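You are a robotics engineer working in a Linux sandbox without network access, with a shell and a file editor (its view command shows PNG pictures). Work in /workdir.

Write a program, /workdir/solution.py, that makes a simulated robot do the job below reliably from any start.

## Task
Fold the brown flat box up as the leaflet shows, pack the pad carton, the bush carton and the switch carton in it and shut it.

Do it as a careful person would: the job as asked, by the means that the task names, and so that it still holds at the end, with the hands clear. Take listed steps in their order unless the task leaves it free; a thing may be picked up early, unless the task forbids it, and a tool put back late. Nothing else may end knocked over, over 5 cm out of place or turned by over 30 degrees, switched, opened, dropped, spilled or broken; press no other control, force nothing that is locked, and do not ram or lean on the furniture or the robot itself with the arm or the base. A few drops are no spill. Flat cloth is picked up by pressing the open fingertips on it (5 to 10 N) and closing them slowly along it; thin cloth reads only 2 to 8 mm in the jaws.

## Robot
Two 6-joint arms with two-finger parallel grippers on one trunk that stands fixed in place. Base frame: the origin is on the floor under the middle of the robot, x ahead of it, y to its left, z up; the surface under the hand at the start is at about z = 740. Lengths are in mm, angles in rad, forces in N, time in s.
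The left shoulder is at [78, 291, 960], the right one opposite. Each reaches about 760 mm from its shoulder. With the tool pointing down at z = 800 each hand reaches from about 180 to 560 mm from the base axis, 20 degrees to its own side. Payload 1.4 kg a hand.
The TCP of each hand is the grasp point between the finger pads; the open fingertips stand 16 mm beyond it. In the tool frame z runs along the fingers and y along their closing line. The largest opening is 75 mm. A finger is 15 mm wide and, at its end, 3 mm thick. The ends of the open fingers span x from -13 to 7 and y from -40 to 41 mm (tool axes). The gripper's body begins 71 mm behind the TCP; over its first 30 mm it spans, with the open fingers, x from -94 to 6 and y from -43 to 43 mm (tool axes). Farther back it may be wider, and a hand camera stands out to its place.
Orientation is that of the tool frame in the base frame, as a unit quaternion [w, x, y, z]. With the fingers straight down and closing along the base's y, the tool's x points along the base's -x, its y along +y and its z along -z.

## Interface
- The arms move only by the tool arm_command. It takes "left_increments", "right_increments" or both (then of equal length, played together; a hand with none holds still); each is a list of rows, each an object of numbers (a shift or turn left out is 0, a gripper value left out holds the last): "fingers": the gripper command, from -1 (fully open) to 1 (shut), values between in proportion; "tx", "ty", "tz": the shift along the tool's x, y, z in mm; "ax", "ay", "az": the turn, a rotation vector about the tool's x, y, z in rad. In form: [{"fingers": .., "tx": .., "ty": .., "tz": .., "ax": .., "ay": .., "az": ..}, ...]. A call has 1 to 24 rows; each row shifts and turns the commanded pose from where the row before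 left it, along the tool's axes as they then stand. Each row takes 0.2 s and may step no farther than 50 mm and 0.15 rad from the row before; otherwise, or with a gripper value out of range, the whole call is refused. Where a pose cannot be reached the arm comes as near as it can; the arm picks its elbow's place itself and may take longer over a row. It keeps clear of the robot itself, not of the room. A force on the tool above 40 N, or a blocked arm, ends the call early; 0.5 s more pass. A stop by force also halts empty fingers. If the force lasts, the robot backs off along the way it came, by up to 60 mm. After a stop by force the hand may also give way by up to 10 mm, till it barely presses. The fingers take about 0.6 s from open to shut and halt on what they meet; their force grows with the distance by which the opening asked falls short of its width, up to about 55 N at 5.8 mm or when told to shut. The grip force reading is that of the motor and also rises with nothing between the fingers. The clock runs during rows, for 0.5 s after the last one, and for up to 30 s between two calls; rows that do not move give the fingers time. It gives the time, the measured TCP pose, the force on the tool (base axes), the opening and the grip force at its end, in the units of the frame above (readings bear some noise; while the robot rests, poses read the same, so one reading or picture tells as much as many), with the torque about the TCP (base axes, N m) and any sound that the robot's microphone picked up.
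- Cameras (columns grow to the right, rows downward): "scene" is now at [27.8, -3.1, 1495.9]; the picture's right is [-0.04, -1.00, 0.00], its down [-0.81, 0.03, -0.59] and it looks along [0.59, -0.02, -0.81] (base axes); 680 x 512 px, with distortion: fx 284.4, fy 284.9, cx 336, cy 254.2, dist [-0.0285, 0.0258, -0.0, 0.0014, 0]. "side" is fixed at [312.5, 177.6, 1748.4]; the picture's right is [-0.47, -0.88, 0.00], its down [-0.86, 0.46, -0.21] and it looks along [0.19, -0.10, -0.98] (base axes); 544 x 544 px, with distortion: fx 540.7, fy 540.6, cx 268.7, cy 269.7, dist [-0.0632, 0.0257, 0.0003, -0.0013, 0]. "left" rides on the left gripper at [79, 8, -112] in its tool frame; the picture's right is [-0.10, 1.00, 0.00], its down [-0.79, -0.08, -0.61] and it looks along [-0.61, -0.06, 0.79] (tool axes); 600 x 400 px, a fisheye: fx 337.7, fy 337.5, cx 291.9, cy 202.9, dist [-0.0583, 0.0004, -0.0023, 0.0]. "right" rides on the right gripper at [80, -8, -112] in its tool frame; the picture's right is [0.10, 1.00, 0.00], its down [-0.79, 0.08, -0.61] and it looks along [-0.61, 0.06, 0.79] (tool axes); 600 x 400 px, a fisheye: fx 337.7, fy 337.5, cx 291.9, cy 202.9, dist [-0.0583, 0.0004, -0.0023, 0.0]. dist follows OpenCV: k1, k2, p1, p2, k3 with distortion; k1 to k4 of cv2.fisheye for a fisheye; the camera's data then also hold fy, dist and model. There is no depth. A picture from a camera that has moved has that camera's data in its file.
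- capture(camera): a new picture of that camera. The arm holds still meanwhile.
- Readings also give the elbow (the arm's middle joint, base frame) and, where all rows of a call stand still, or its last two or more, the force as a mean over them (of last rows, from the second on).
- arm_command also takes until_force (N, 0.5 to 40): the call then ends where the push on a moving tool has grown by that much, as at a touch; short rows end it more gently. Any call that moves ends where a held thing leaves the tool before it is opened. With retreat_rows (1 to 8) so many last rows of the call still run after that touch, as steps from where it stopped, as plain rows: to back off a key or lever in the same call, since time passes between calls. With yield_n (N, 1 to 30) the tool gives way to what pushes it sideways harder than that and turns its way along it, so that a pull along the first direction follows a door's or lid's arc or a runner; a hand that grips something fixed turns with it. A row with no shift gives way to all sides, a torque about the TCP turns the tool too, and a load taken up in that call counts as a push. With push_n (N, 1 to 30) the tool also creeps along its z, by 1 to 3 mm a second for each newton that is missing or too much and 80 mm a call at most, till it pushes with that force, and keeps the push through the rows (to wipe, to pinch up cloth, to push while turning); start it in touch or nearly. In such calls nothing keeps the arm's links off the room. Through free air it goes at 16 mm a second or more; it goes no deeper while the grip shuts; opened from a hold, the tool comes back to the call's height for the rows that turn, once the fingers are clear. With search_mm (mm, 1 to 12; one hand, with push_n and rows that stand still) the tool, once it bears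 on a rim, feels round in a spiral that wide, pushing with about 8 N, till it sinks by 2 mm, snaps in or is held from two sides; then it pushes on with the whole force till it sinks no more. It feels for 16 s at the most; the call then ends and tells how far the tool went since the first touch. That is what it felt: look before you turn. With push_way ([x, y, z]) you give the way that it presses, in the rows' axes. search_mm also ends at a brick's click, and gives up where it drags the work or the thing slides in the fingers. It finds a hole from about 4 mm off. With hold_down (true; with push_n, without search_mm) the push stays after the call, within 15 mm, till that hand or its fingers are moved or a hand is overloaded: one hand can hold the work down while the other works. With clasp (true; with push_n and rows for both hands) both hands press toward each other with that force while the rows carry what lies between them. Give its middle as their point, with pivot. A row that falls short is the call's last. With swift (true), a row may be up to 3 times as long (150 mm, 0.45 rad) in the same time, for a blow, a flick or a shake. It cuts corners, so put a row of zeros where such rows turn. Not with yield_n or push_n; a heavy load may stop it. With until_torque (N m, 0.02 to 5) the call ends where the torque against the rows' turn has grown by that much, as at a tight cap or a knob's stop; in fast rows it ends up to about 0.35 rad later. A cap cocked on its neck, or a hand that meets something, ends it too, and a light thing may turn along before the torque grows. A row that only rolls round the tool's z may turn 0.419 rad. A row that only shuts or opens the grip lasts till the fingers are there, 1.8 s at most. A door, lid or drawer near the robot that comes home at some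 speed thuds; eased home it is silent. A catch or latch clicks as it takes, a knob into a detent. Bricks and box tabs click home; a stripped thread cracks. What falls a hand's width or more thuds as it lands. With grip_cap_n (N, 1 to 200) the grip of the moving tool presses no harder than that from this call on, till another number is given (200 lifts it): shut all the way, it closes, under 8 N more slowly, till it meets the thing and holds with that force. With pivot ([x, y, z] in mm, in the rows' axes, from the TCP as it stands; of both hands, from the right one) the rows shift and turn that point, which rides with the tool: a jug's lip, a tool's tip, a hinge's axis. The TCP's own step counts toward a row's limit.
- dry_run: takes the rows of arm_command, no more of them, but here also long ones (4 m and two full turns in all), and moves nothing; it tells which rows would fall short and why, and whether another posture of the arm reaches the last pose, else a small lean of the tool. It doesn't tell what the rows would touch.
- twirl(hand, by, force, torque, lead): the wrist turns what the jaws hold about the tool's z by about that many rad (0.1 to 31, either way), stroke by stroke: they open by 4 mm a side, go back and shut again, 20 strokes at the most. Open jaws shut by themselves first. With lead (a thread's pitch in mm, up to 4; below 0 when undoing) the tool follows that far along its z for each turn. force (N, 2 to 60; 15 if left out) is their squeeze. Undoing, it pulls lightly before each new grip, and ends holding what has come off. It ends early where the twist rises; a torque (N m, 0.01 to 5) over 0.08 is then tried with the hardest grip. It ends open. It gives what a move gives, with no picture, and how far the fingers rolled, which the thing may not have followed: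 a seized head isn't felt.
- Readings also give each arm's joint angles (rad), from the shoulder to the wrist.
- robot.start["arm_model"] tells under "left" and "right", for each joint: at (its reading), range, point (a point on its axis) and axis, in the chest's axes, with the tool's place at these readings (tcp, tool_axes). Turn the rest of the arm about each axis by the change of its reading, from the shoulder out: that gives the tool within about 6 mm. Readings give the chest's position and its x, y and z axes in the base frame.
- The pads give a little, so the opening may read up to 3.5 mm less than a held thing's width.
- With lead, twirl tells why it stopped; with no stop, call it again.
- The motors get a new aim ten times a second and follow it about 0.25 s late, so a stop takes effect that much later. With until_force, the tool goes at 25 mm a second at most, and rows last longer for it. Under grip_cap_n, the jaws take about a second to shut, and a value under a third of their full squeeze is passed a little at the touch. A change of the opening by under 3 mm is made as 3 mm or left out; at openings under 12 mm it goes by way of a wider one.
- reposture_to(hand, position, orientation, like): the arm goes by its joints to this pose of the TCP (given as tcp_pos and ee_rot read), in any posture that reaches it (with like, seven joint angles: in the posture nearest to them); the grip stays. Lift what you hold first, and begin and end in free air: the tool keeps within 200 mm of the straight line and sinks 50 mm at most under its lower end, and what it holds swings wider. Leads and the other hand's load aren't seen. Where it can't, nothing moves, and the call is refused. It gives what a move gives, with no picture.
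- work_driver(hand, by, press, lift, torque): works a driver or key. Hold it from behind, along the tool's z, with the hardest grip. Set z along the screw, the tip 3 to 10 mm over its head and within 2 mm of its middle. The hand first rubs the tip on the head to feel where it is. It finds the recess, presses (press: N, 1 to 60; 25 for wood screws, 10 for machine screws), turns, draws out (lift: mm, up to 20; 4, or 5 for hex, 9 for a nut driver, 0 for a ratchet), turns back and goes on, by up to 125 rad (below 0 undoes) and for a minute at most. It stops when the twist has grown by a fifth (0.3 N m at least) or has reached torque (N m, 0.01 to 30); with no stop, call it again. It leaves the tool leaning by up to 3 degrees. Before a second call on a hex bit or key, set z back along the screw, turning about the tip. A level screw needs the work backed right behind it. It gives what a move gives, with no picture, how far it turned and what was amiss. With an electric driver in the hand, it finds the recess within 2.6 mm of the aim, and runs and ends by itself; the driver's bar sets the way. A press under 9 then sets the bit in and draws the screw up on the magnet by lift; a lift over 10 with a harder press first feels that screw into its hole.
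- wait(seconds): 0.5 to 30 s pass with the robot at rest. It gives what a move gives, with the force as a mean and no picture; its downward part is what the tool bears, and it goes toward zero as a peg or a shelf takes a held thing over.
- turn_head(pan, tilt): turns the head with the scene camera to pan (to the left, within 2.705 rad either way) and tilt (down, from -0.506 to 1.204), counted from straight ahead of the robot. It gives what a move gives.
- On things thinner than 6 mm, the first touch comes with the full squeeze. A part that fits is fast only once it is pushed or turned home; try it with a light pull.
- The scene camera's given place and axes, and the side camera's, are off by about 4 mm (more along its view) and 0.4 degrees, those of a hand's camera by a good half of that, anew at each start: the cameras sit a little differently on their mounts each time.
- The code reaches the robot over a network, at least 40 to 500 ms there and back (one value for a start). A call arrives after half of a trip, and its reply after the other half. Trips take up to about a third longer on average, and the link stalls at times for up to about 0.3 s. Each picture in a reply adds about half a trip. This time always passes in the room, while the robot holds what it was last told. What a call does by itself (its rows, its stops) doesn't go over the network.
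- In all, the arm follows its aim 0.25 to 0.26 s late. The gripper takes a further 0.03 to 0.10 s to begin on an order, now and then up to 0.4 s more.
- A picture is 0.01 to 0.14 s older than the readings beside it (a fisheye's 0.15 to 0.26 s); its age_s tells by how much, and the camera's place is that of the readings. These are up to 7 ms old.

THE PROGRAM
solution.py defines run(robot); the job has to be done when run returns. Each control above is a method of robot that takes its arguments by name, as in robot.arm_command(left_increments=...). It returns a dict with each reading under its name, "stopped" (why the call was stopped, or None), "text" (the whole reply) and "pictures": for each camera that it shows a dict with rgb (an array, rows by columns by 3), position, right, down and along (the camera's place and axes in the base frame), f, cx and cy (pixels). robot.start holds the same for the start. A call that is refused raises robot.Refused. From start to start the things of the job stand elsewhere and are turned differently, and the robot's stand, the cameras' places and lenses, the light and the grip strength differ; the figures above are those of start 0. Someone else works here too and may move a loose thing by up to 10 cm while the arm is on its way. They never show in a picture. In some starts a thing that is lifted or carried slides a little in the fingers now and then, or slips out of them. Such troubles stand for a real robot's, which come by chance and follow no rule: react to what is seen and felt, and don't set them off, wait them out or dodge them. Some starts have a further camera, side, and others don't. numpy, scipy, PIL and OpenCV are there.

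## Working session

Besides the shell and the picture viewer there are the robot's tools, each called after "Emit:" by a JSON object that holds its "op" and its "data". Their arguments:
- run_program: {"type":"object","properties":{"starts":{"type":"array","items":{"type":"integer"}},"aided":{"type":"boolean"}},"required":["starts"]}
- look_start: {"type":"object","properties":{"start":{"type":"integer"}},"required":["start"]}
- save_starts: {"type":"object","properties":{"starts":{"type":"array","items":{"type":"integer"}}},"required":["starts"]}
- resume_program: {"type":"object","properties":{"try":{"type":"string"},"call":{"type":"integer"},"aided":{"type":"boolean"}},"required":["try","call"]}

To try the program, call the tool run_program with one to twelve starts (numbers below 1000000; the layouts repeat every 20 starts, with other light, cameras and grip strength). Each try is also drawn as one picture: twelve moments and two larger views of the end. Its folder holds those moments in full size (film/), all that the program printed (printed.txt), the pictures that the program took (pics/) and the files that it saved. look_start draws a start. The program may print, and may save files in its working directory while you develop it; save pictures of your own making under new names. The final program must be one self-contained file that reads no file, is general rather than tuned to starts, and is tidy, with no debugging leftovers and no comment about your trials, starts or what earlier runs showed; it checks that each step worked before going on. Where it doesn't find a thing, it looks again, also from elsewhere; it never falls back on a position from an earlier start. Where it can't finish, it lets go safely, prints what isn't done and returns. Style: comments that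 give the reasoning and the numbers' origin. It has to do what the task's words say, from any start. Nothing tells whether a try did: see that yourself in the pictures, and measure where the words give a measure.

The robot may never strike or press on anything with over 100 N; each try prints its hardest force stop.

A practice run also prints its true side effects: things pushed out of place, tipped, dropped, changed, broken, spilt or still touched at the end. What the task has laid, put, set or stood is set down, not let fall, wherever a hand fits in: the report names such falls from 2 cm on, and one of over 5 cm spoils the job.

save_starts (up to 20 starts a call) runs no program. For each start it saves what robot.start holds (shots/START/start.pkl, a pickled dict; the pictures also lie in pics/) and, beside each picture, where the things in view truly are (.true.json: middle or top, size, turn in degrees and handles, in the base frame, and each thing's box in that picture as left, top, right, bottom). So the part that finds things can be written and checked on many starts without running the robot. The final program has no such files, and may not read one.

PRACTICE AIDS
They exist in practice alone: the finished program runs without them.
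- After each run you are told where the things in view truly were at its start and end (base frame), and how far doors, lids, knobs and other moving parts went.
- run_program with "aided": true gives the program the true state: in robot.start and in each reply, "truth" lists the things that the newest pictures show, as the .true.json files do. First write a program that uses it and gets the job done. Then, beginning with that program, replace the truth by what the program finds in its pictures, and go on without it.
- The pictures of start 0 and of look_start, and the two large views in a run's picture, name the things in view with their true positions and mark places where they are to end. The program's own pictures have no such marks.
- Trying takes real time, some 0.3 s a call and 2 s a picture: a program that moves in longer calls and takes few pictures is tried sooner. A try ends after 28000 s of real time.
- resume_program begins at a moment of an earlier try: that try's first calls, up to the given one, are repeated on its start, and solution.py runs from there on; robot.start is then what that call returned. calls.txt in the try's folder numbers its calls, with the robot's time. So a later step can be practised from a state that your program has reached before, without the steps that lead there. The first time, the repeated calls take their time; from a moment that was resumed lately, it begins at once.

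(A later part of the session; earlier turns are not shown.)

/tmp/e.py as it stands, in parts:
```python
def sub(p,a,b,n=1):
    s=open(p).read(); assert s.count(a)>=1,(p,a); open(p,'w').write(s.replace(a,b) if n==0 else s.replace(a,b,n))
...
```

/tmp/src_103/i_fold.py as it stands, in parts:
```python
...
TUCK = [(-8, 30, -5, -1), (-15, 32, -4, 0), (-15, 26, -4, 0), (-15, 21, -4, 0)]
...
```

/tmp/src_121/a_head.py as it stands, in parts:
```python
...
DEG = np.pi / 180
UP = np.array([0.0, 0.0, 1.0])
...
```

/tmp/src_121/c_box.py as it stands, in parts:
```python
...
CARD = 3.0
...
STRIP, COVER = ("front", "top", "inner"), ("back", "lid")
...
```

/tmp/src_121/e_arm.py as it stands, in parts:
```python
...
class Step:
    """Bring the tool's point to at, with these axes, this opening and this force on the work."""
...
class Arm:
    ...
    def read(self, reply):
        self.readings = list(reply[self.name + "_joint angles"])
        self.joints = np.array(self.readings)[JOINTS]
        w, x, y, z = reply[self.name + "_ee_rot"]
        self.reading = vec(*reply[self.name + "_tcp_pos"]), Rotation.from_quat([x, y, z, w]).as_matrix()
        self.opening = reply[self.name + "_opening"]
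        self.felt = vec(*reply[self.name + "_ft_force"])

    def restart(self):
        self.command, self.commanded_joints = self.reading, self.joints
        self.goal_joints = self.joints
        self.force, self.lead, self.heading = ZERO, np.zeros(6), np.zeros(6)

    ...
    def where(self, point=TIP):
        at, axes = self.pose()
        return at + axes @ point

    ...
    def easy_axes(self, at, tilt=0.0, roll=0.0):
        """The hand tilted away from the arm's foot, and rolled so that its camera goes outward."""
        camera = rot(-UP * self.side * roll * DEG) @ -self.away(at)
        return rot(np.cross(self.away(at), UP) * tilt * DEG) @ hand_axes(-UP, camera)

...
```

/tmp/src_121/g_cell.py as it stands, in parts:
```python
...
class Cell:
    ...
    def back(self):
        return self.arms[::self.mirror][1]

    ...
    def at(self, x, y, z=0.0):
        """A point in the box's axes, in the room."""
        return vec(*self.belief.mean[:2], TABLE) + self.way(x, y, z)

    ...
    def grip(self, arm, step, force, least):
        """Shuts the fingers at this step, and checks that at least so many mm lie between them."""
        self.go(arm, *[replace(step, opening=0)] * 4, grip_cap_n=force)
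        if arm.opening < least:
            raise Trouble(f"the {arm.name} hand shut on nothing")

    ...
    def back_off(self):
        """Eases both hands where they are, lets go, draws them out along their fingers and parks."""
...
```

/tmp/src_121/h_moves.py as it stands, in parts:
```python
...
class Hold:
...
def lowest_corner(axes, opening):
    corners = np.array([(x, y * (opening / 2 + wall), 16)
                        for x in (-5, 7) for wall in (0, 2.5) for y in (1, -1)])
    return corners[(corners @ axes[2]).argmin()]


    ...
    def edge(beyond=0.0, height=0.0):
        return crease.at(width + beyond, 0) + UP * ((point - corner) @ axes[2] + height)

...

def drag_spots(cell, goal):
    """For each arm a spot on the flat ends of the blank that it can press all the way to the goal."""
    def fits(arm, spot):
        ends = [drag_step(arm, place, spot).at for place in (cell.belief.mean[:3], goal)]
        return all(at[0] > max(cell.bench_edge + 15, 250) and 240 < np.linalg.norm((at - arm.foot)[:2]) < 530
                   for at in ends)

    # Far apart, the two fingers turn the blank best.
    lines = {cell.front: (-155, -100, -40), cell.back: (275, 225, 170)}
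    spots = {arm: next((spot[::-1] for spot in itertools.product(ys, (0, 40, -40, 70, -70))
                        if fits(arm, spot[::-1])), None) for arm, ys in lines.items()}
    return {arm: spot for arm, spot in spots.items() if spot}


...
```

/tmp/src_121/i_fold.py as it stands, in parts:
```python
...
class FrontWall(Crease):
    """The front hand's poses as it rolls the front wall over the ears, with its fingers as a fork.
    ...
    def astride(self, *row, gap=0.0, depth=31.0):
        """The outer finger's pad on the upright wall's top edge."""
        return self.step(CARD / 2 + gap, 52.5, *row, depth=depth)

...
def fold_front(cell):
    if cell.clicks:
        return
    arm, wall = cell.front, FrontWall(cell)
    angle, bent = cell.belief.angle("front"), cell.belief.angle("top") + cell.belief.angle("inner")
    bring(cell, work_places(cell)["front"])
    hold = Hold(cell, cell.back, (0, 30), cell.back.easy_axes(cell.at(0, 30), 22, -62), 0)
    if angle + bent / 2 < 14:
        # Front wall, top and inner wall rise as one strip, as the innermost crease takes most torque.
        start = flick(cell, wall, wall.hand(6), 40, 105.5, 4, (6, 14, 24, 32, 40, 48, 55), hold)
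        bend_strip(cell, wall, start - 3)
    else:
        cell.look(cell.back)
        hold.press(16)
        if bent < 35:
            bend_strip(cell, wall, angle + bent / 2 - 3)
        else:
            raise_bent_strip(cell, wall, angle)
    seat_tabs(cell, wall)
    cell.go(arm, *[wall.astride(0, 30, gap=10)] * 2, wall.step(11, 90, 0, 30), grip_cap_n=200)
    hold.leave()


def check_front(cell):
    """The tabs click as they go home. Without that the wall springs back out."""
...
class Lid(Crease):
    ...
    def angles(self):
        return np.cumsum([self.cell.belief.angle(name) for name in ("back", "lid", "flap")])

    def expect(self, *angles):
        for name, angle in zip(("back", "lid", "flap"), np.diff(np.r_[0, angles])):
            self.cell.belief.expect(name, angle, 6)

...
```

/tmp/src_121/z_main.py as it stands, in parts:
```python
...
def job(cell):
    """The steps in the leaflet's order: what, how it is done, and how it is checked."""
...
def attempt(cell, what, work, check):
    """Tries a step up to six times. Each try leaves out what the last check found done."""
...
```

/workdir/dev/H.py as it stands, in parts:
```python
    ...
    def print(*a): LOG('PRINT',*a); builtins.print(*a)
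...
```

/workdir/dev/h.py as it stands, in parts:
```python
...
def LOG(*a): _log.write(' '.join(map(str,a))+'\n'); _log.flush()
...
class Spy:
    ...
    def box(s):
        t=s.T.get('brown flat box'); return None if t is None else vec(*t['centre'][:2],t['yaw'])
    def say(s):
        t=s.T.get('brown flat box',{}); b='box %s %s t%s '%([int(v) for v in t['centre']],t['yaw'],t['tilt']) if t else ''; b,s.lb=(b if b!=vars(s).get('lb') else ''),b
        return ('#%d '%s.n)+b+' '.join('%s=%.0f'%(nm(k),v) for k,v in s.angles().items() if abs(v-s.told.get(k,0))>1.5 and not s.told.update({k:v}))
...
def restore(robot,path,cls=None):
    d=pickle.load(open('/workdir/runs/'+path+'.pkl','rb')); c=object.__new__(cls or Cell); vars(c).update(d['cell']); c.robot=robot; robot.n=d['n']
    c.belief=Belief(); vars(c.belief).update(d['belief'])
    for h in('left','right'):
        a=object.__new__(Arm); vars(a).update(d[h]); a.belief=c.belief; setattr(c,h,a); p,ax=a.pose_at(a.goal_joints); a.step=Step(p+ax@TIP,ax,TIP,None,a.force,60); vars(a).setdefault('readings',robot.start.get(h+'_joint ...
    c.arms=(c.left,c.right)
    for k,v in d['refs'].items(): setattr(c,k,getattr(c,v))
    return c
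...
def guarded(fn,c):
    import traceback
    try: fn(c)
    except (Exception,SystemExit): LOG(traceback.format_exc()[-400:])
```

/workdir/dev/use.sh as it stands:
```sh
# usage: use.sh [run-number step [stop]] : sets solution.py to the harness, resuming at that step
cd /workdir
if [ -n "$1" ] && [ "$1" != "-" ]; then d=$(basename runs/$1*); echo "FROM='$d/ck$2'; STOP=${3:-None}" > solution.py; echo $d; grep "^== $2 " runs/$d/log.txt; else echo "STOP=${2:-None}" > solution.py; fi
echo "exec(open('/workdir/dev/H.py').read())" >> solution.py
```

View /tmp/o1.png

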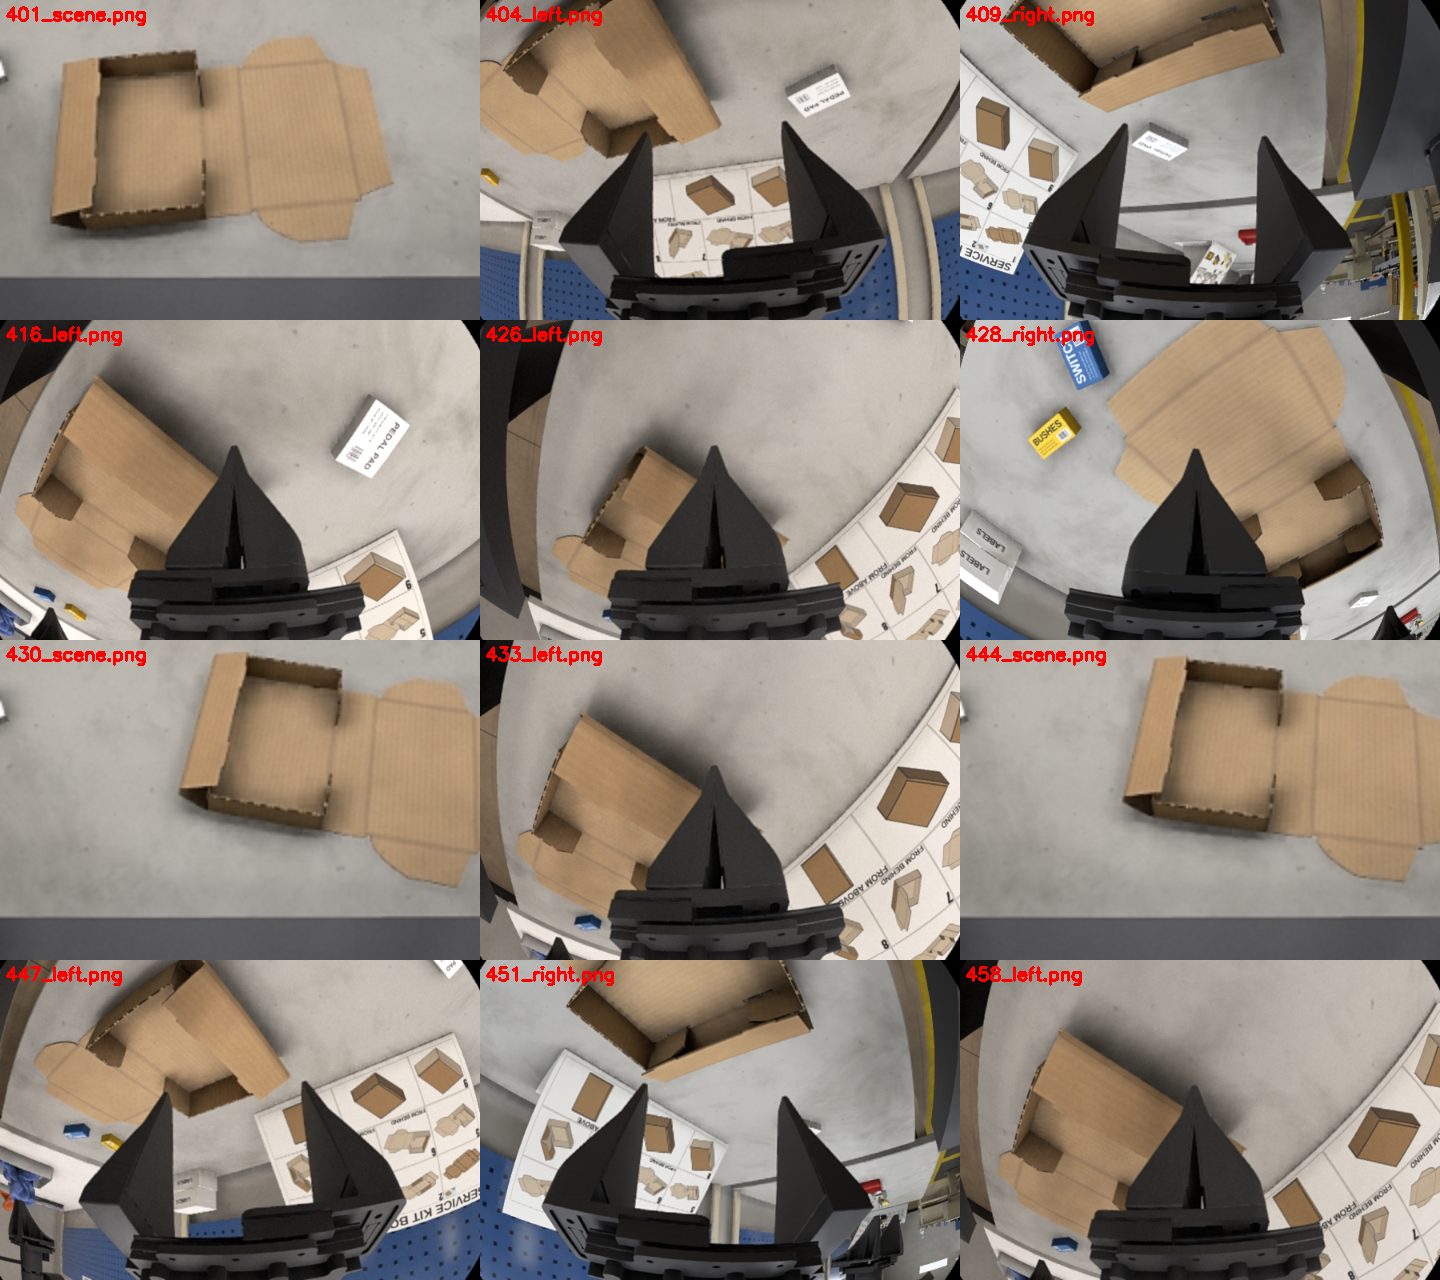

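```bash
cd /workdir; sed -n '/^== 8/,/^== 9/p' runs/106_start27/log.txt | sed -n '/bend_strip/,$p' | cut -c1-150; cat > solution.py <<'E'
exec(open('/workdir/dev/H.py').read())
def run(robot):
    spy=Spy(robot); LOG(robot.start['text'][:900]); LOG(spy.say())
    for cam in ('scene','left','right','side'):
        try: spy.capture(camera=cam)
        except Exception: pass
    spy.told={}; spy.lb=''; LOG(spy.say())
E
```

```text
bend_strip:164 f e[-1,0,-1] o3 L8 F[2,-3,-1] #301 box [358, 5, 741] -179.0 t0 front=76 top=6 inner=5
bend_strip:168 f e[-1,3,0] o3 L9 F[3,-3,0] #302 front=90
bend_strip:168 f e[-1,1,1] o44 L8 F[-3,-3,1] #303 top=14 inner=11 e+-=95 e--=95
bend_strip:168 f e[-1,3,4] o44 L14 F[1,-3,4] #304 top=30 inner=13
bend_strip:168 f e[-3,5,3] o45 L30 F[0,1,6] #305 top=55
bend_strip:168 f e[-3,2,-4] o38 L40 F[-2,1,7] #306 front=86 top=94 s+=91 e--=93
seat_tabs:181 f e[-1,1,-4] o45 L20 F[0,-3,5] #307 front=91 top=96 inner=8
seat_tabs:181 f e[0,0,-2] o41 L11 F[2,-3,4] #308 top=98 inner=13
seat_tabs:181 b e[-8,-1,3] o0 L89 F[1,4,24] #312 inner=19 e+-=92
seat_tabs:181 f e[0,0,0] o38 L13 F[0,-6,6] #313 
seat_tabs:181 f e[0,0,0] o38 L13 F[0,-6,6] #313 
seat_tabs:181 b e[-10,-1,3] o0 L90 F[1,2,23] #317 inner=29 e--=91
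seat_tabs:181 f e[0,-1,2] o33 L24 F[2,-9,5] #318 
seat_tabs:181 f e[0,-1,2] o33 L24 F[2,-9,5] #318 
seat_tabs:181 b e[-10,-2,3] o0 L91 F[0,2,22] #322 box [357, 7, 741] -179.0 t0 inner=43 e+-=90
seat_tabs:181 f e[1,-3,2] o28 L39 F[-1,-9,7] #323 inner=45
seat_tabs:181 f e[1,-3,2] o28 L39 F[-1,-9,7] #323 
seat_tabs:184 f e[1,0,4] o30 L30 F[2,-8,3] #324 inner=51
seat_tabs:184 f e[0,0,4] o32 L24 F[1,-5,1] #325 inner=56
seat_tabs:184 f e[0,1,5] o27 L21 F[-1,-3,3] #326 top=92 inner=68 e+-=92
seat_tabs:184 f e[-1,2,5] o23 L20 F[-3,-2,3] #327 top=79 inner=86
seat_tabs:185 f e[-1,0,6] o15 L22 F[0,-6,1] #328 top=69 inner=109
   ! 329 heard: click, click
seat_tabs:195 f e[-1,-1,4] o12 L23 F[-3,-2,4] #329 top=81 inner=100 e+-=90
seat_tabs:195 f e[0,-2,-2] o9 L18 F[-2,0,5] #330 top=83 inner=97
seat_tabs:195 f e[0,-1,-2] o9 L26 F[0,-3,13] #331 
seat_tabs:195 f e[0,-2,-3] o9 L26 F[4,-6,-2] #332 
fold_front:219 f e[1,-3,-4] o30 L9 F[1,0,-1] #333 e--=90
leave:99 b e[-3,-1,-3] o0 L7 F[-2,-1,0] #334 box [357, 6, 741] -179.0 t0 
check_front:231 f e[3,-1,-1] o30 L2 F[3,1,-1] b e[1,0,-5] o0 L2 F[2,-2,-1] #335 
   fit p336 270 dbox [5.6 0.5] -0.4 e++:86/89
== 9 fold up the back call 336 t 619.5 real 883
```

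Emit:
{"op": "resume_program", "data": {"try": "121_start1027", "call": 343, "aided": true}}

```text
start 1027: the program ran to its end; ended at 728 s after 4 calls; force stops 0; side effects: kit box is still touched; kit box front is still touched; kit box inner is still touched; picture: runs/122_start1027/film.png
truly, at the start (base frame, mm): brown flat box middle [361.0, 99.0, 741.0], turned 149.0 degrees; pad carton middle [445.0, 377.0, 748.0], turned -62.0 degrees; brown flat box inside top [360.0, 98.0, 743.0], turned 149.0 degrees; bush carton middle [536.0, -180.0, 750.0], turned 156.0 degrees; switch carton middle [427.0, -210.0, 751.0], turned -123.0 degrees; brown flat box lid middle [262.0, -62.0, 741.0], turned to -0.0 degrees (shut 90.0, open 0.0); brown flat box right front ear middle [303.0, 249.0, 741.0], turned to -0.0 degrees (shut 90.0, open 0.0); brown flat box front wall middle [411.0, 182.0, 741.0], turned to -0.0 degrees (shut 90.0, open 0.0); brown flat box lid flap middle [217.0, -137.0, 741.0], turned to 0.0 degrees (shut 90.0, open 0.0); brown flat box wall top middle [426.0, 207.0, 741.0], turned to -0.0 degrees (shut 90.0, open 0.0); brown flat box back wall middle [310.0, 16.0, 741.0], turned to -0.0 degrees (shut 90.0, open 0.0); brown flat box right side middle [252.0, 165.0, 741.0], turned to 0.0 degrees (shut 90.0, open 0.0); brown flat box right lid wing middle [161.0, -5.0, 741.0], turned to 0.0 degrees (shut 90.0, open 0.0); brown flat box inner wall middle [441.0, 231.0, 741.0], turned to -0.0 degrees (shut 90.0, open 0.0); brown flat box left lid wing middle [360.0, -126.0, 741.0], turned to 0.0 degrees (shut 90.0, open 0.0); brown flat box right back ear middle [202.0, 83.0, 741.0], turned to 0.0 degrees (shut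 90.0, open 0.0)
truly, at the end (base frame, mm): brown flat box middle [362.0, 4.0, 741.0], turned 179.0 degrees; pad carton middle [445.0, 377.0, 748.0], turned -62.0 degrees; brown flat box inside top [362.0, 2.0, 743.0], turned 179.0 degrees; bush carton middle [491.0, -376.0, 750.0], turned 159.0 degrees; switch carton middle [392.0, -391.0, 751.0], turned -123.0 degrees; brown flat box wall top middle [362.0, 72.0, 794.0], turned to 73.3 degrees (shut 90.0, open 0.0); brown flat box inner wall middle [362.0, 64.0, 770.0], turned to 96.6 degrees (shut 90.0, open 0.0); brown flat box front wall middle [362.0, 75.0, 767.0], turned to 90.2 degrees (shut 90.0, open 0.0); brown flat box back wall middle [361.0, -94.0, 741.0], turned to 0.0 degrees (shut 90.0, open 0.0); brown flat box right front ear middle [290.0, 73.0, 768.0], turned to 89.8 degrees (shut 90.0, open 0.0); brown flat box left back ear middle [433.0, -67.0, 766.0], turned to 86.6 degrees (shut 90.0, open 0.0); brown flat box right back ear middle [287.0, -65.0, 768.0], turned to 87.0 degrees (shut 90.0, open 0.0); brown flat box left side middle [463.0, 3.0, 767.0], turned to 91.4 degrees (shut 90.0, open 0.0); brown flat box right side middle [260.0, 5.0, 767.0], turned to 88.7 degrees (shut 90.0, open 0.0); brown flat box lid middle [360.0, -186.0, 742.0], turned to -0.0 degrees (shut 90.0, open 0.0); brown flat box left lid wing middle [476.0, -190.0, 742.0], turned to 0.1 degrees (shut 90.0, open 0.0)
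truly, parts that move: brown flat box lid turns from 90 (shut) to 0 (open) degrees: -0 at the start, -0.2 to 7.3 on the way, -0 at the end; brown flat box right front ear turns from 90 (shut) to 0 (open) degrees: -0 at the start, -30.9 to 165.9 on the way, 89.8 at the end; brown flat box front wall turns from 90 (shut) to 0 (open) degrees: -0 at the start, -8.3 to 90.8 on the way, 90.2 at the end; brown flat box lid flap turns from 90 (shut) to 0 (open) degrees: 0 at the start, -0.1 to 0.2 on the way, -0 at the end; brown flat box wall top turns from 90 (shut) to 0 (open) degrees: -0 at the start, -0.3 to 98.6 on the way, 73.3 at the end; brown flat box back wall turns from 90 (shut) to 0 (open) degrees: -0 at the start, -9.9 to 1.5 on the way, 0 at the end; brown flat box right side turns from 90 (shut) to 0 (open) degrees: 0 at the start, 0 to 147.5 on the way, 88.7 at the end; brown flat box right lid wing turns from 90 (shut) to 0 (open) degrees: 0 at the start, 0 to 0.2 on the way, 0.2 at the end
```

```bash
cd /workdir; cat runs/122_start1027/log.txt; python3 - <<'E'
import glob,cv2,numpy as np
fs=sorted(glob.glob('/workdir/runs/122_start1027/pics/*.png'))[-4:]
print(fs)
t=[]
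for f in fs:
    im=cv2.imread(f)
    im=cv2.resize(im[220:420,180:480],(600,400)) if 'scene' in f else cv2.resize(im,(600,400))
    t.append(im)
cv2.imwrite('/tmp/o1.png',np.vstack([np.hstack(t[:2]),np.hstack(t[2:])]))
E
```

```text
t: 725.7
left_tcp_pos: [355.5, 58.9, 780.9]
left_ee_rot: [-0.012, -0.016, 0.996, 0.091]
left_ft_force: [0.0, 1.0, 1.1]
left_wrist_torque: [-0.04, 0.0, -0.01]
left_opening: 21.8
left_gripper_force: 2.2
left_joint angles: [0.665, 0.867, 0.0, 1.412, 0.995, 1.696, 0.705]
left_elbow: [234.0, 163.1, 1131.1]
right_tcp_pos: [371.1, -44.9, 748.9]
right_ee_rot: [0.088, 0.17, 0.974, 0.123]
right_ft_force: [1.8, 1.5, 0.1]
right_wrist_torque: [0.05, -0.01, -0.01]
right_opening: 0.0
right_gripper_force: 41.2
right_joint angles: [0.574, 0.663, 0.0, 1.965, 0.215, 1.513, 0.93]
right_elbow: [212.9, -201.0, 1167.9]
left joints allow a turn about the tool's z of: [2.793, -1.222]
chest position: [-0.2, 0.0, 960.0]
chest axes: [[1.0, 0.0, 0.0], [0.0, 1.0, 0.0], [0.0, 0.0, 1.0]]
head pan, tilt: [0.0, 0.949]
stopped in row 1 (left hand): the held thing left the tool; the commanded pose is now the measured one
#0 box [361, 2, 742] 180.0 t0 front=89 top=76 inner=94 s+=90 s-=91 e++=87 e+-=90 e-+=87 e--=90
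#4 box [362, 4, 741] 179.0 t0 front=90 top=73 inner=97 s+=89 s-=91 e++=87 e+-=90 e-+=87
['/workdir/runs/122_start1027/pics/394_scene.png', '/workdir/runs/122_start1027/pics/395_left.png', '/workdir/runs/122_start1027/pics/396_right.png', '/workdir/runs/122_start1027/pics/397_side.png']
```

View /tmp/o1.png

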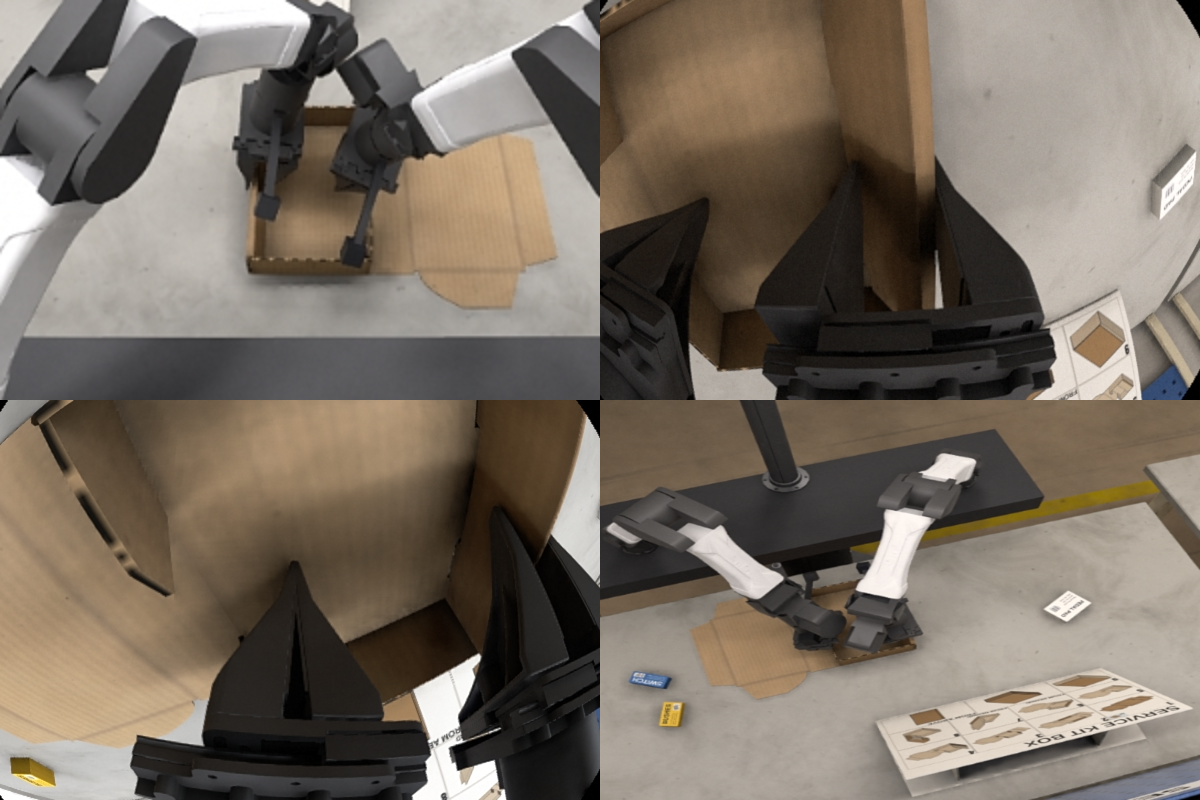

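```bash
cd /workdir; sh dev/use.sh - 3
```

```text
(no output)
```

Emit:
{"op": "run_program", "data": {"starts": [1027], "aided": true}}

```text
start 1027: the program ran to its end; ended at 100 s after 57 calls; force stops 0; side effects: none; picture: runs/123_start1027/film.png
truly, at the start (base frame, mm): brown flat box middle [361.0, 99.0, 741.0], turned 149.0 degrees; pad carton middle [445.0, 377.0, 748.0], turned -62.0 degrees; brown flat box inside top [360.0, 98.0, 743.0], turned 149.0 degrees; bush carton middle [536.0, -180.0, 750.0], turned 156.0 degrees; switch carton middle [427.0, -210.0, 751.0], turned -123.0 degrees; brown flat box lid middle [262.0, -62.0, 741.0], turned to -0.0 degrees (shut 90.0, open 0.0); brown flat box right front ear middle [303.0, 249.0, 741.0], turned to -0.0 degrees (shut 90.0, open 0.0); brown flat box front wall middle [411.0, 182.0, 741.0], turned to -0.0 degrees (shut 90.0, open 0.0); brown flat box lid flap middle [217.0, -137.0, 741.0], turned to 0.0 degrees (shut 90.0, open 0.0); brown flat box wall top middle [426.0, 207.0, 741.0], turned to -0.0 degrees (shut 90.0, open 0.0); brown flat box back wall middle [310.0, 16.0, 741.0], turned to -0.0 degrees (shut 90.0, open 0.0); brown flat box right side middle [252.0, 165.0, 741.0], turned to 0.0 degrees (shut 90.0, open 0.0); brown flat box right lid wing middle [161.0, -5.0, 741.0], turned to 0.0 degrees (shut 90.0, open 0.0); brown flat box inner wall middle [441.0, 231.0, 741.0], turned to -0.0 degrees (shut 90.0, open 0.0); brown flat box left lid wing middle [360.0, -126.0, 741.0], turned to 0.0 degrees (shut 90.0, open 0.0); brown flat box right back ear middle [202.0, 83.0, 741.0], turned to 0.0 degrees (shut 90.0, open 0.0)
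truly, at the end (base frame, mm): brown flat box middle [361.0, 99.0, 741.0], turned 149.0 degrees; pad carton middle [445.0, 377.0, 748.0], turned -62.0 degrees; brown flat box inside top [360.0, 98.0, 743.0], turned 149.0 degrees; bush carton middle [536.0, -180.0, 750.0], turned 156.0 degrees; switch carton middle [427.0, -210.0, 751.0], turned -123.0 degrees; brown flat box right front ear middle [303.0, 249.0, 741.0], turned to -0.0 degrees (shut 90.0, open 0.0); brown flat box inner wall middle [441.0, 231.0, 741.0], turned to -0.0 degrees (shut 90.0, open 0.0); brown flat box wall top middle [426.0, 207.0, 741.0], turned to -0.0 degrees (shut 90.0, open 0.0); brown flat box right side middle [252.0, 165.0, 741.0], turned to 0.0 degrees (shut 90.0, open 0.0); brown flat box front wall middle [411.0, 182.0, 741.0], turned to -0.0 degrees (shut 90.0, open 0.0); brown flat box lid flap middle [217.0, -137.0, 741.0], turned to 0.0 degrees (shut 90.0, open 0.0); brown flat box left lid wing middle [360.0, -126.0, 741.0], turned to 0.0 degrees (shut 90.0, open 0.0); brown flat box right back ear middle [202.0, 83.0, 741.0], turned to 0.0 degrees (shut 90.0, open 0.0); brown flat box lid middle [262.0, -62.0, 741.0], turned to -0.0 degrees (shut 90.0, open 0.0); brown flat box left front ear middle [520.0, 116.0, 741.0], turned to -0.0 degrees (shut 90.0, open 0.0)
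truly, parts that move: brown flat box lid turns from 90 (shut) to 0 (open) degrees: -0 at the start, -0 to -0 on the way, -0 at the end; brown flat box right front ear turns from 90 (shut) to 0 (open) degrees: -0 at the start, -0 to -0 on the way, -0 at the end; brown flat box front wall turns from 90 (shut) to 0 (open) degrees: -0 at the start, -0 to -0 on the way, -0 at the end; brown flat box lid flap turns from 90 (shut) to 0 (open) degrees: 0 at the start, 0 to 0 on the way, 0 at the end; brown flat box wall top turns from 90 (shut) to 0 (open) degrees: -0 at the start, -0 to -0 on the way, -0 at the end; brown flat box back wall turns from 90 (shut) to 0 (open) degrees: -0 at the start, -0 to -0 on the way, -0 at the end; brown flat box right side turns from 90 (shut) to 0 (open) degrees: 0 at the start, 0 to 0 on the way, 0 at the end; brown flat box right lid wing turns from 90 (shut) to 0 (open) degrees: 0 at the start, 0 to 0 on the way, 0 at the end
```

```bash
cd /workdir; tail -4 runs/123_start1027/log.txt | cut -c1-120; cat > dev/x343.py <<'E'
exec(open('/workdir/dev/H.py').read())
def setup(robot):
    global CELL,print
    import builtins
    def print(*a): LOG('PRINT',*a)
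    spy=Spy(robot); spy.pics=0; spy.t=0
    CELL=c=restore(spy,'123_start1027/ck3'); c.read(robot.start); c.index=8
    for a in c.arms: a.restart()
    b=spy.box(); c.belief.mean[:3]=b[0]+DB[0],b[1]+DB[1],b[2]*DEG
    for k,v in spy.angles().items(): c.belief.expect(k,v,1)
    _rp=robot.reposture_to
    class R2:
        start=robot.start; Refused=robot.Refused
        def __getattr__(s,k):
            f=getattr(robot,k)
            def g(**kw):
                try: return f(**kw)
                except robot.Refused as e: LOG('   refused',k,str(e)[:200]); raise
            return g
    spy.r=R2()
    return c
DB=(0,0)
E
cat > solution.py <<'E'
exec(open('/workdir/dev/x343.py').read())
def run(robot):
    c=setup(robot)
    def go(c):
        wall=FrontWall(c); arm=c.front
        LOG('left err',arm.where(wall.astride(*wall.TUCK[3]).point)-wall.astride(*wall.TUCK[3]).at)
        axes=c.back.easy_axes(c.at(0,30),22,-62)
        press=Step(c.at(0,30,CARD),axes,lowest_corner(axes,0)*(1,0,1),0,-UP*16,60)
        LOG('right err',c.back.where(press.point)-press.at)
        c.restart(c.arms,True)
        c.go(c.back,press)
        c.go(arm,wall.astride(*wall.TUCK[3]))
        c.grip(arm, wall.astride(-15, 17, -4), 35, 5)
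    guarded(go,c); LOG(c.robot.last['text'][-700:])
E
```

```text
calibrate:25 b e[2,2,-4] o75 L5 F[-1,-1,0] #55 
   fit p56 280 dbox [6.7 2. ] 0.3
   fit p57 280 dbox [6.5 1.6] 0.2
== 3 make room call 57 t 98.7 real 122
```

Emit:
{"op": "resume_program", "data": {"try": "121_start1027", "call": 343, "aided": true}}

```text
start 1027: the program ran to its end; ended at 731 s after 5 calls; force stops 0; side effects: kit box is still touched; kit box front is still touched; kit box inner is still touched; picture: runs/124_start1027/film.png
truly, at the start (base frame, mm): brown flat box middle [361.0, 99.0, 741.0], turned 149.0 degrees; pad carton middle [445.0, 377.0, 748.0], turned -62.0 degrees; brown flat box inside top [360.0, 98.0, 743.0], turned 149.0 degrees; bush carton middle [536.0, -180.0, 750.0], turned 156.0 degrees; switch carton middle [427.0, -210.0, 751.0], turned -123.0 degrees; brown flat box lid middle [262.0, -62.0, 741.0], turned to -0.0 degrees (shut 90.0, open 0.0); brown flat box right front ear middle [303.0, 249.0, 741.0], turned to -0.0 degrees (shut 90.0, open 0.0); brown flat box front wall middle [411.0, 182.0, 741.0], turned to -0.0 degrees (shut 90.0, open 0.0); brown flat box lid flap middle [217.0, -137.0, 741.0], turned to 0.0 degrees (shut 90.0, open 0.0); brown flat box wall top middle [426.0, 207.0, 741.0], turned to -0.0 degrees (shut 90.0, open 0.0); brown flat box back wall middle [310.0, 16.0, 741.0], turned to -0.0 degrees (shut 90.0, open 0.0); brown flat box right side middle [252.0, 165.0, 741.0], turned to 0.0 degrees (shut 90.0, open 0.0); brown flat box right lid wing middle [161.0, -5.0, 741.0], turned to 0.0 degrees (shut 90.0, open 0.0); brown flat box inner wall middle [441.0, 231.0, 741.0], turned to -0.0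 degrees (shut 90.0, open 0.0); brown flat box left lid wing middle [360.0, -126.0, 741.0], turned to 0.0 degrees (shut 90.0, open 0.0); brown flat box right back ear middle [202.0, 83.0, 741.0], turned to 0.0 degrees (shut 90.0, open 0.0)
truly, at the end (base frame, mm): brown flat box middle [362.0, 4.0, 741.0], turned 179.0 degrees; pad carton middle [445.0, 377.0, 748.0], turned -62.0 degrees; brown flat box inside top [362.0, 2.0, 743.0], turned 179.0 degrees; bush carton middle [491.0, -376.0, 750.0], turned 159.0 degrees; switch carton middle [392.0, -391.0, 751.0], turned -123.0 degrees; brown flat box wall top middle [363.0, 72.0, 794.0], turned to 69.6 degrees (shut 90.0, open 0.0); brown flat box inner wall middle [363.0, 69.0, 770.0], turned to 110.4 degrees (shut 90.0, open 0.0); brown flat box front wall middle [363.0, 75.0, 767.0], turned to 90.5 degrees (shut 90.0, open 0.0); brown flat box back wall middle [361.0, -94.0, 741.0], turned to 0.1 degrees (shut 90.0, open 0.0); brown flat box right front ear middle [290.0, 73.0, 768.0], turned to 90.0 degrees (shut 90.0, open 0.0); brown flat box left back ear middle [433.0, -67.0, 766.0], turned to 86.6 degrees (shut 90.0, open 0.0); brown flat box right back ear middle [287.0, -65.0, 768.0], turned to 87.0 degrees (shut 90.0, open 0.0); brown flat box left side middle [463.0, 3.0, 767.0], turned to 91.3 degrees (shut 90.0, open 0.0); brown flat box right side middle [260.0, 5.0, 767.0], turned to 88.8 degrees (shut 90.0, open 0.0); brown flat box lid middle [360.0, -186.0, 742.0], turned to 0.1 degrees (shut 90.0, open 0.0); brown flat box left lid wing middle [476.0, -190.0, 742.0], turned to 0.1 degrees (shut 90.0, open 0.0)
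truly, parts that move: brown flat box lid turns from 90 (shut) to 0 (open) degrees: -0 at the start, -0 to 0.1 on the way, 0.1 at the end; brown flat box right front ear turns from 90 (shut) to 0 (open) degrees: -0 at the start, -0 to 91.6 on the way, 90 at the end; brown flat box front wall turns from 90 (shut) to 0 (open) degrees: -0 at the start, -0 to 90.5 on the way, 90.5 at the end; brown flat box lid flap turns from 90 (shut) to 0 (open) degrees: 0 at the start, 0 to 0 on the way, 0 at the end; brown flat box wall top turns from 90 (shut) to 0 (open) degrees: -0 at the start, -0 to 77.4 on the way, 69.6 at the end; brown flat box back wall turns from 90 (shut) to 0 (open) degrees: -0 at the start, -0 to 0.3 on the way, 0.1 at the end; brown flat box right side turns from 90 (shut) to 0 (open) degrees: 0 at the start, 0 to 90 on the way, 88.8 at the end; brown flat box right lid wing turns from 90 (shut) to 0 (open) degrees: 0 at the start, 0 to 0 on the way, 0 at the end
```

```bash
cd /workdir; cat runs/124_start1027/log.txt | cut -c1-260
```

```text
left err [ 5.8 -0.9  4.3]
right err [11.8  1.8 -0.1]
   refused reposture_to it found no way there; nothing moved
   refused reposture_to it found no way there; nothing moved
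guarded:52 b e[-14,0,2] o0 L81 F[-2,1,16] #60 box [362, 4, 741] 179.0 t0 front=90 top=73 inner=96 s+=89 s-=91 e++=87 e+-=90 e-+=87 pad[445, 377, 748, -62, 0] bush[491, -376, 750, 159, 0] switch[392, -391, 751, -123, 0]
guarded:52 f e[-6,1,6] o20 L23 F[-4,-4,3] #61 
guarded:52 f e[-6,0,6] o14 L22 F[-1,-4,4] #62 top=70 inner=110
, 0.08]
left_opening: 13.8
left_gripper_force: 32.9
left_joint angles: [0.672, 0.834, 0.0, 1.456, 0.949, 1.719, 0.705]
left_elbow: [229.2, 166.0, 1137.0]
right_tcp_pos: [369.2, -51.1, 746.9]
right_ee_rot: [0.111, 0.162, 0.975, 0.102]
right_ft_force: [1.4, -0.6, 18.1]
right_mean force: [1.06, -0.01, 17.32]
right_wrist_torque: [0.19, -0.08, 0.02]
right_opening: 0.0
right_gripper_force: 41.5
right_joint angles: [0.59, 0.648, 0.0, 1.997, 0.195, 1.571, 0.92]
right_elbow: [208.9, -200.0, 1170.9]
left joints allow a turn about the tool's z of: [0.349, -1.222]
chest position: [-0.4, 0.1, 960.0]
chest axes: [[1.0, 0.0, 0.0002], [0.0, 1.0, -0.0001], [-0.0002, 0.0001, 1.0]]
head pan, tilt: [0.0, 0.949]
```

```bash
cd /workdir; cat > /tmp/ed6.py <<'E'
exec(open('/tmp/e.py').read())
P='src/h_moves.py'
sub(P,'''def drag_spots(cell, goal):
    """For each arm a spot on the flat ends of the blank''','''def strip_is_flat(cell):
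    """Whether front wall, top and inner wall still lie about level."""
    front, top, inner = map(cell.belief.angle, STRIP)
    return front + (top + inner) / 2 < 14


def drag_spots(cell, goal):
    """For each arm a spot on the flat ends of the blank''')
sub(P,'''    # Far apart, the two fingers turn the blank best.
    lines = {cell.front: (-155, -100, -40), cell.back: (275, 225, 170)}
''','''    # Far apart, the two fingers turn the blank best. A half raised strip overhangs the floor's edge.
    lines = {cell.front: (-155, -100, -40) if strip_is_flat(cell) else (-10,), cell.back: (275, 225, 170)}
''')
sub('src/i_fold.py','    if angle + bent / 2 < 14:\n','    if strip_is_flat(cell):\n')
E
python3 /tmp/ed6.py; grep -n "^STRIP" src/*; sed -i 's/^DB=(0,0)/DB=(6,1)/' dev/x343.py; cat > solution.py <<'E'
exec(open('/workdir/dev/x343.py').read())
def run(robot):
    c=setup(robot)
    def go(c):
        for k in STRIP: c.belief.expect(k,0,1)
        c.restart(c.arms,True)
        c.back_off()
        try: check_front(c)
        except Trouble as t: LOG(t); c.back_off()
        what,work,check=next(itertools.islice(job(c),8,None))
        LOG('RESULT',attempt(c,what,work,check))
    guarded(go,c)
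E
```

```text
src/c_box.py:40:STRIP, COVER = ("front", "top", "inner"), ("back", "lid")
```

Emit:
{"op": "resume_program", "data": {"try": "121_start1027", "call": 343, "aided": true}}

```text
start 1027: the program ran to its end; ended at 1086 s after 172 calls; force stops 1, the hardest at 40 N; side effects: none; picture: runs/125_start1027/film.png
truly, at the start (base frame, mm): brown flat box middle [361.0, 99.0, 741.0], turned 149.0 degrees; pad carton middle [445.0, 377.0, 748.0], turned -62.0 degrees; brown flat box inside top [360.0, 98.0, 743.0], turned 149.0 degrees; bush carton middle [536.0, -180.0, 750.0], turned 156.0 degrees; switch carton middle [427.0, -210.0, 751.0], turned -123.0 degrees; brown flat box lid middle [262.0, -62.0, 741.0], turned to -0.0 degrees (shut 90.0, open 0.0); brown flat box right front ear middle [303.0, 249.0, 741.0], turned to -0.0 degrees (shut 90.0, open 0.0); brown flat box front wall middle [411.0, 182.0, 741.0], turned to -0.0 degrees (shut 90.0, open 0.0); brown flat box lid flap middle [217.0, -137.0, 741.0], turned to 0.0 degrees (shut 90.0, open 0.0); brown flat box wall top middle [426.0, 207.0, 741.0], turned to -0.0 degrees (shut 90.0, open 0.0); brown flat box back wall middle [310.0, 16.0, 741.0], turned to -0.0 degrees (shut 90.0, open 0.0); brown flat box right side middle [252.0, 165.0, 741.0], turned to 0.0 degrees (shut 90.0, open 0.0); brown flat box right lid wing middle [161.0, -5.0, 741.0], turned to 0.0 degrees (shut 90.0, open 0.0); brown flat box inner wall middle [441.0, 231.0, 741.0], turned to -0.0 degrees (shut 90.0, open 0.0); brown flat box left lid wing middle [360.0, -126.0, 741.0], turned to 0.0 degrees (shut 90.0, open 0.0); brown flat box right back ear middle [202.0, 83.0, 741.0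], turned to 0.0 degrees (shut 90.0, open 0.0)
truly, at the end (base frame, mm): brown flat box middle [359.0, 4.0, 761.0], turned 123.0 degrees; pad carton middle [410.0, -121.0, 748.0], turned -97.0 degrees; brown flat box inside top [357.0, 3.0, 762.0], turned 123.0 degrees; bush carton middle [491.0, -376.0, 750.0], turned 159.0 degrees; switch carton middle [392.0, -391.0, 751.0], turned -123.0 degrees; brown flat box left lid wing middle [263.0, -199.0, 751.0], turned to 0.1 degrees (shut 90.0, open 0.0); brown flat box right front ear middle [369.0, 101.0, 798.0], turned to 88.4 degrees (shut 90.0, open 0.0); brown flat box left back ear middle [338.0, -99.0, 777.0], turned to 86.5 degrees (shut 90.0, open 0.0); brown flat box right side middle [298.0, 88.0, 781.0], turned to 87.5 degrees (shut 90.0, open 0.0); brown flat box lid flap middle [129.0, -148.0, 744.0], turned to -0.7 degrees (shut 90.0, open 0.0); brown flat box lid middle [202.0, -100.0, 746.0], turned to -1.8 degrees (shut 90.0, open 0.0); brown flat box left side middle [411.0, -85.0, 791.0], turned to 85.0 degrees (shut 90.0, open 0.0); brown flat box wall top middle [438.0, 59.0, 823.0], turned to 47.0 degrees (shut 90.0, open 0.0); brown flat box inner wall middle [417.0, 46.0, 835.0], turned to 52.7 degrees (shut 90.0, open 0.0); brown flat box front wall middle [428.0, 51.0, 798.0], turned to 46.2 degrees (shut 90.0, open 0.0); brown flat box back wall middle [279.0, -49.0, 747.0], turned to 12.8 degrees (shut 90.0, open 0.0)
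truly, parts that move: brown flat box lid turns from 90 (shut) to 0 (open) degrees: -0 at the start, -2.2 to 13.2 on the way, -1.8 at the end; brown flat box right front ear turns from 90 (shut) to 0 (open) degrees: -0 at the start, -0 to 93 on the way, 88.4 at the end; brown flat box front wall turns from 90 (shut) to 0 (open) degrees: -0 at the start, -0 to 90.6 on the way, 46.2 at the end; brown flat box lid flap turns from 90 (shut) to 0 (open) degrees: 0 at the start, -0.7 to 0 on the way, -0.7 at the end; brown flat box wall top turns from 90 (shut) to 0 (open) degrees: -0 at the start, -0 to 79.7 on the way, 47 at the end; brown flat box back wall turns from 90 (shut) to 0 (open) degrees: -0 at the start, -0 to 42.3 on the way, 12.8 at the end; brown flat box right side turns from 90 (shut) to 0 (open) degrees: 0 at the start, 0 to 91.6 on the way, 87.5 at the end; brown flat box right lid wing turns from 90 (shut) to 0 (open) degrees: 0 at the start, 0 to 0.2 on the way, 0.1 at the end
```

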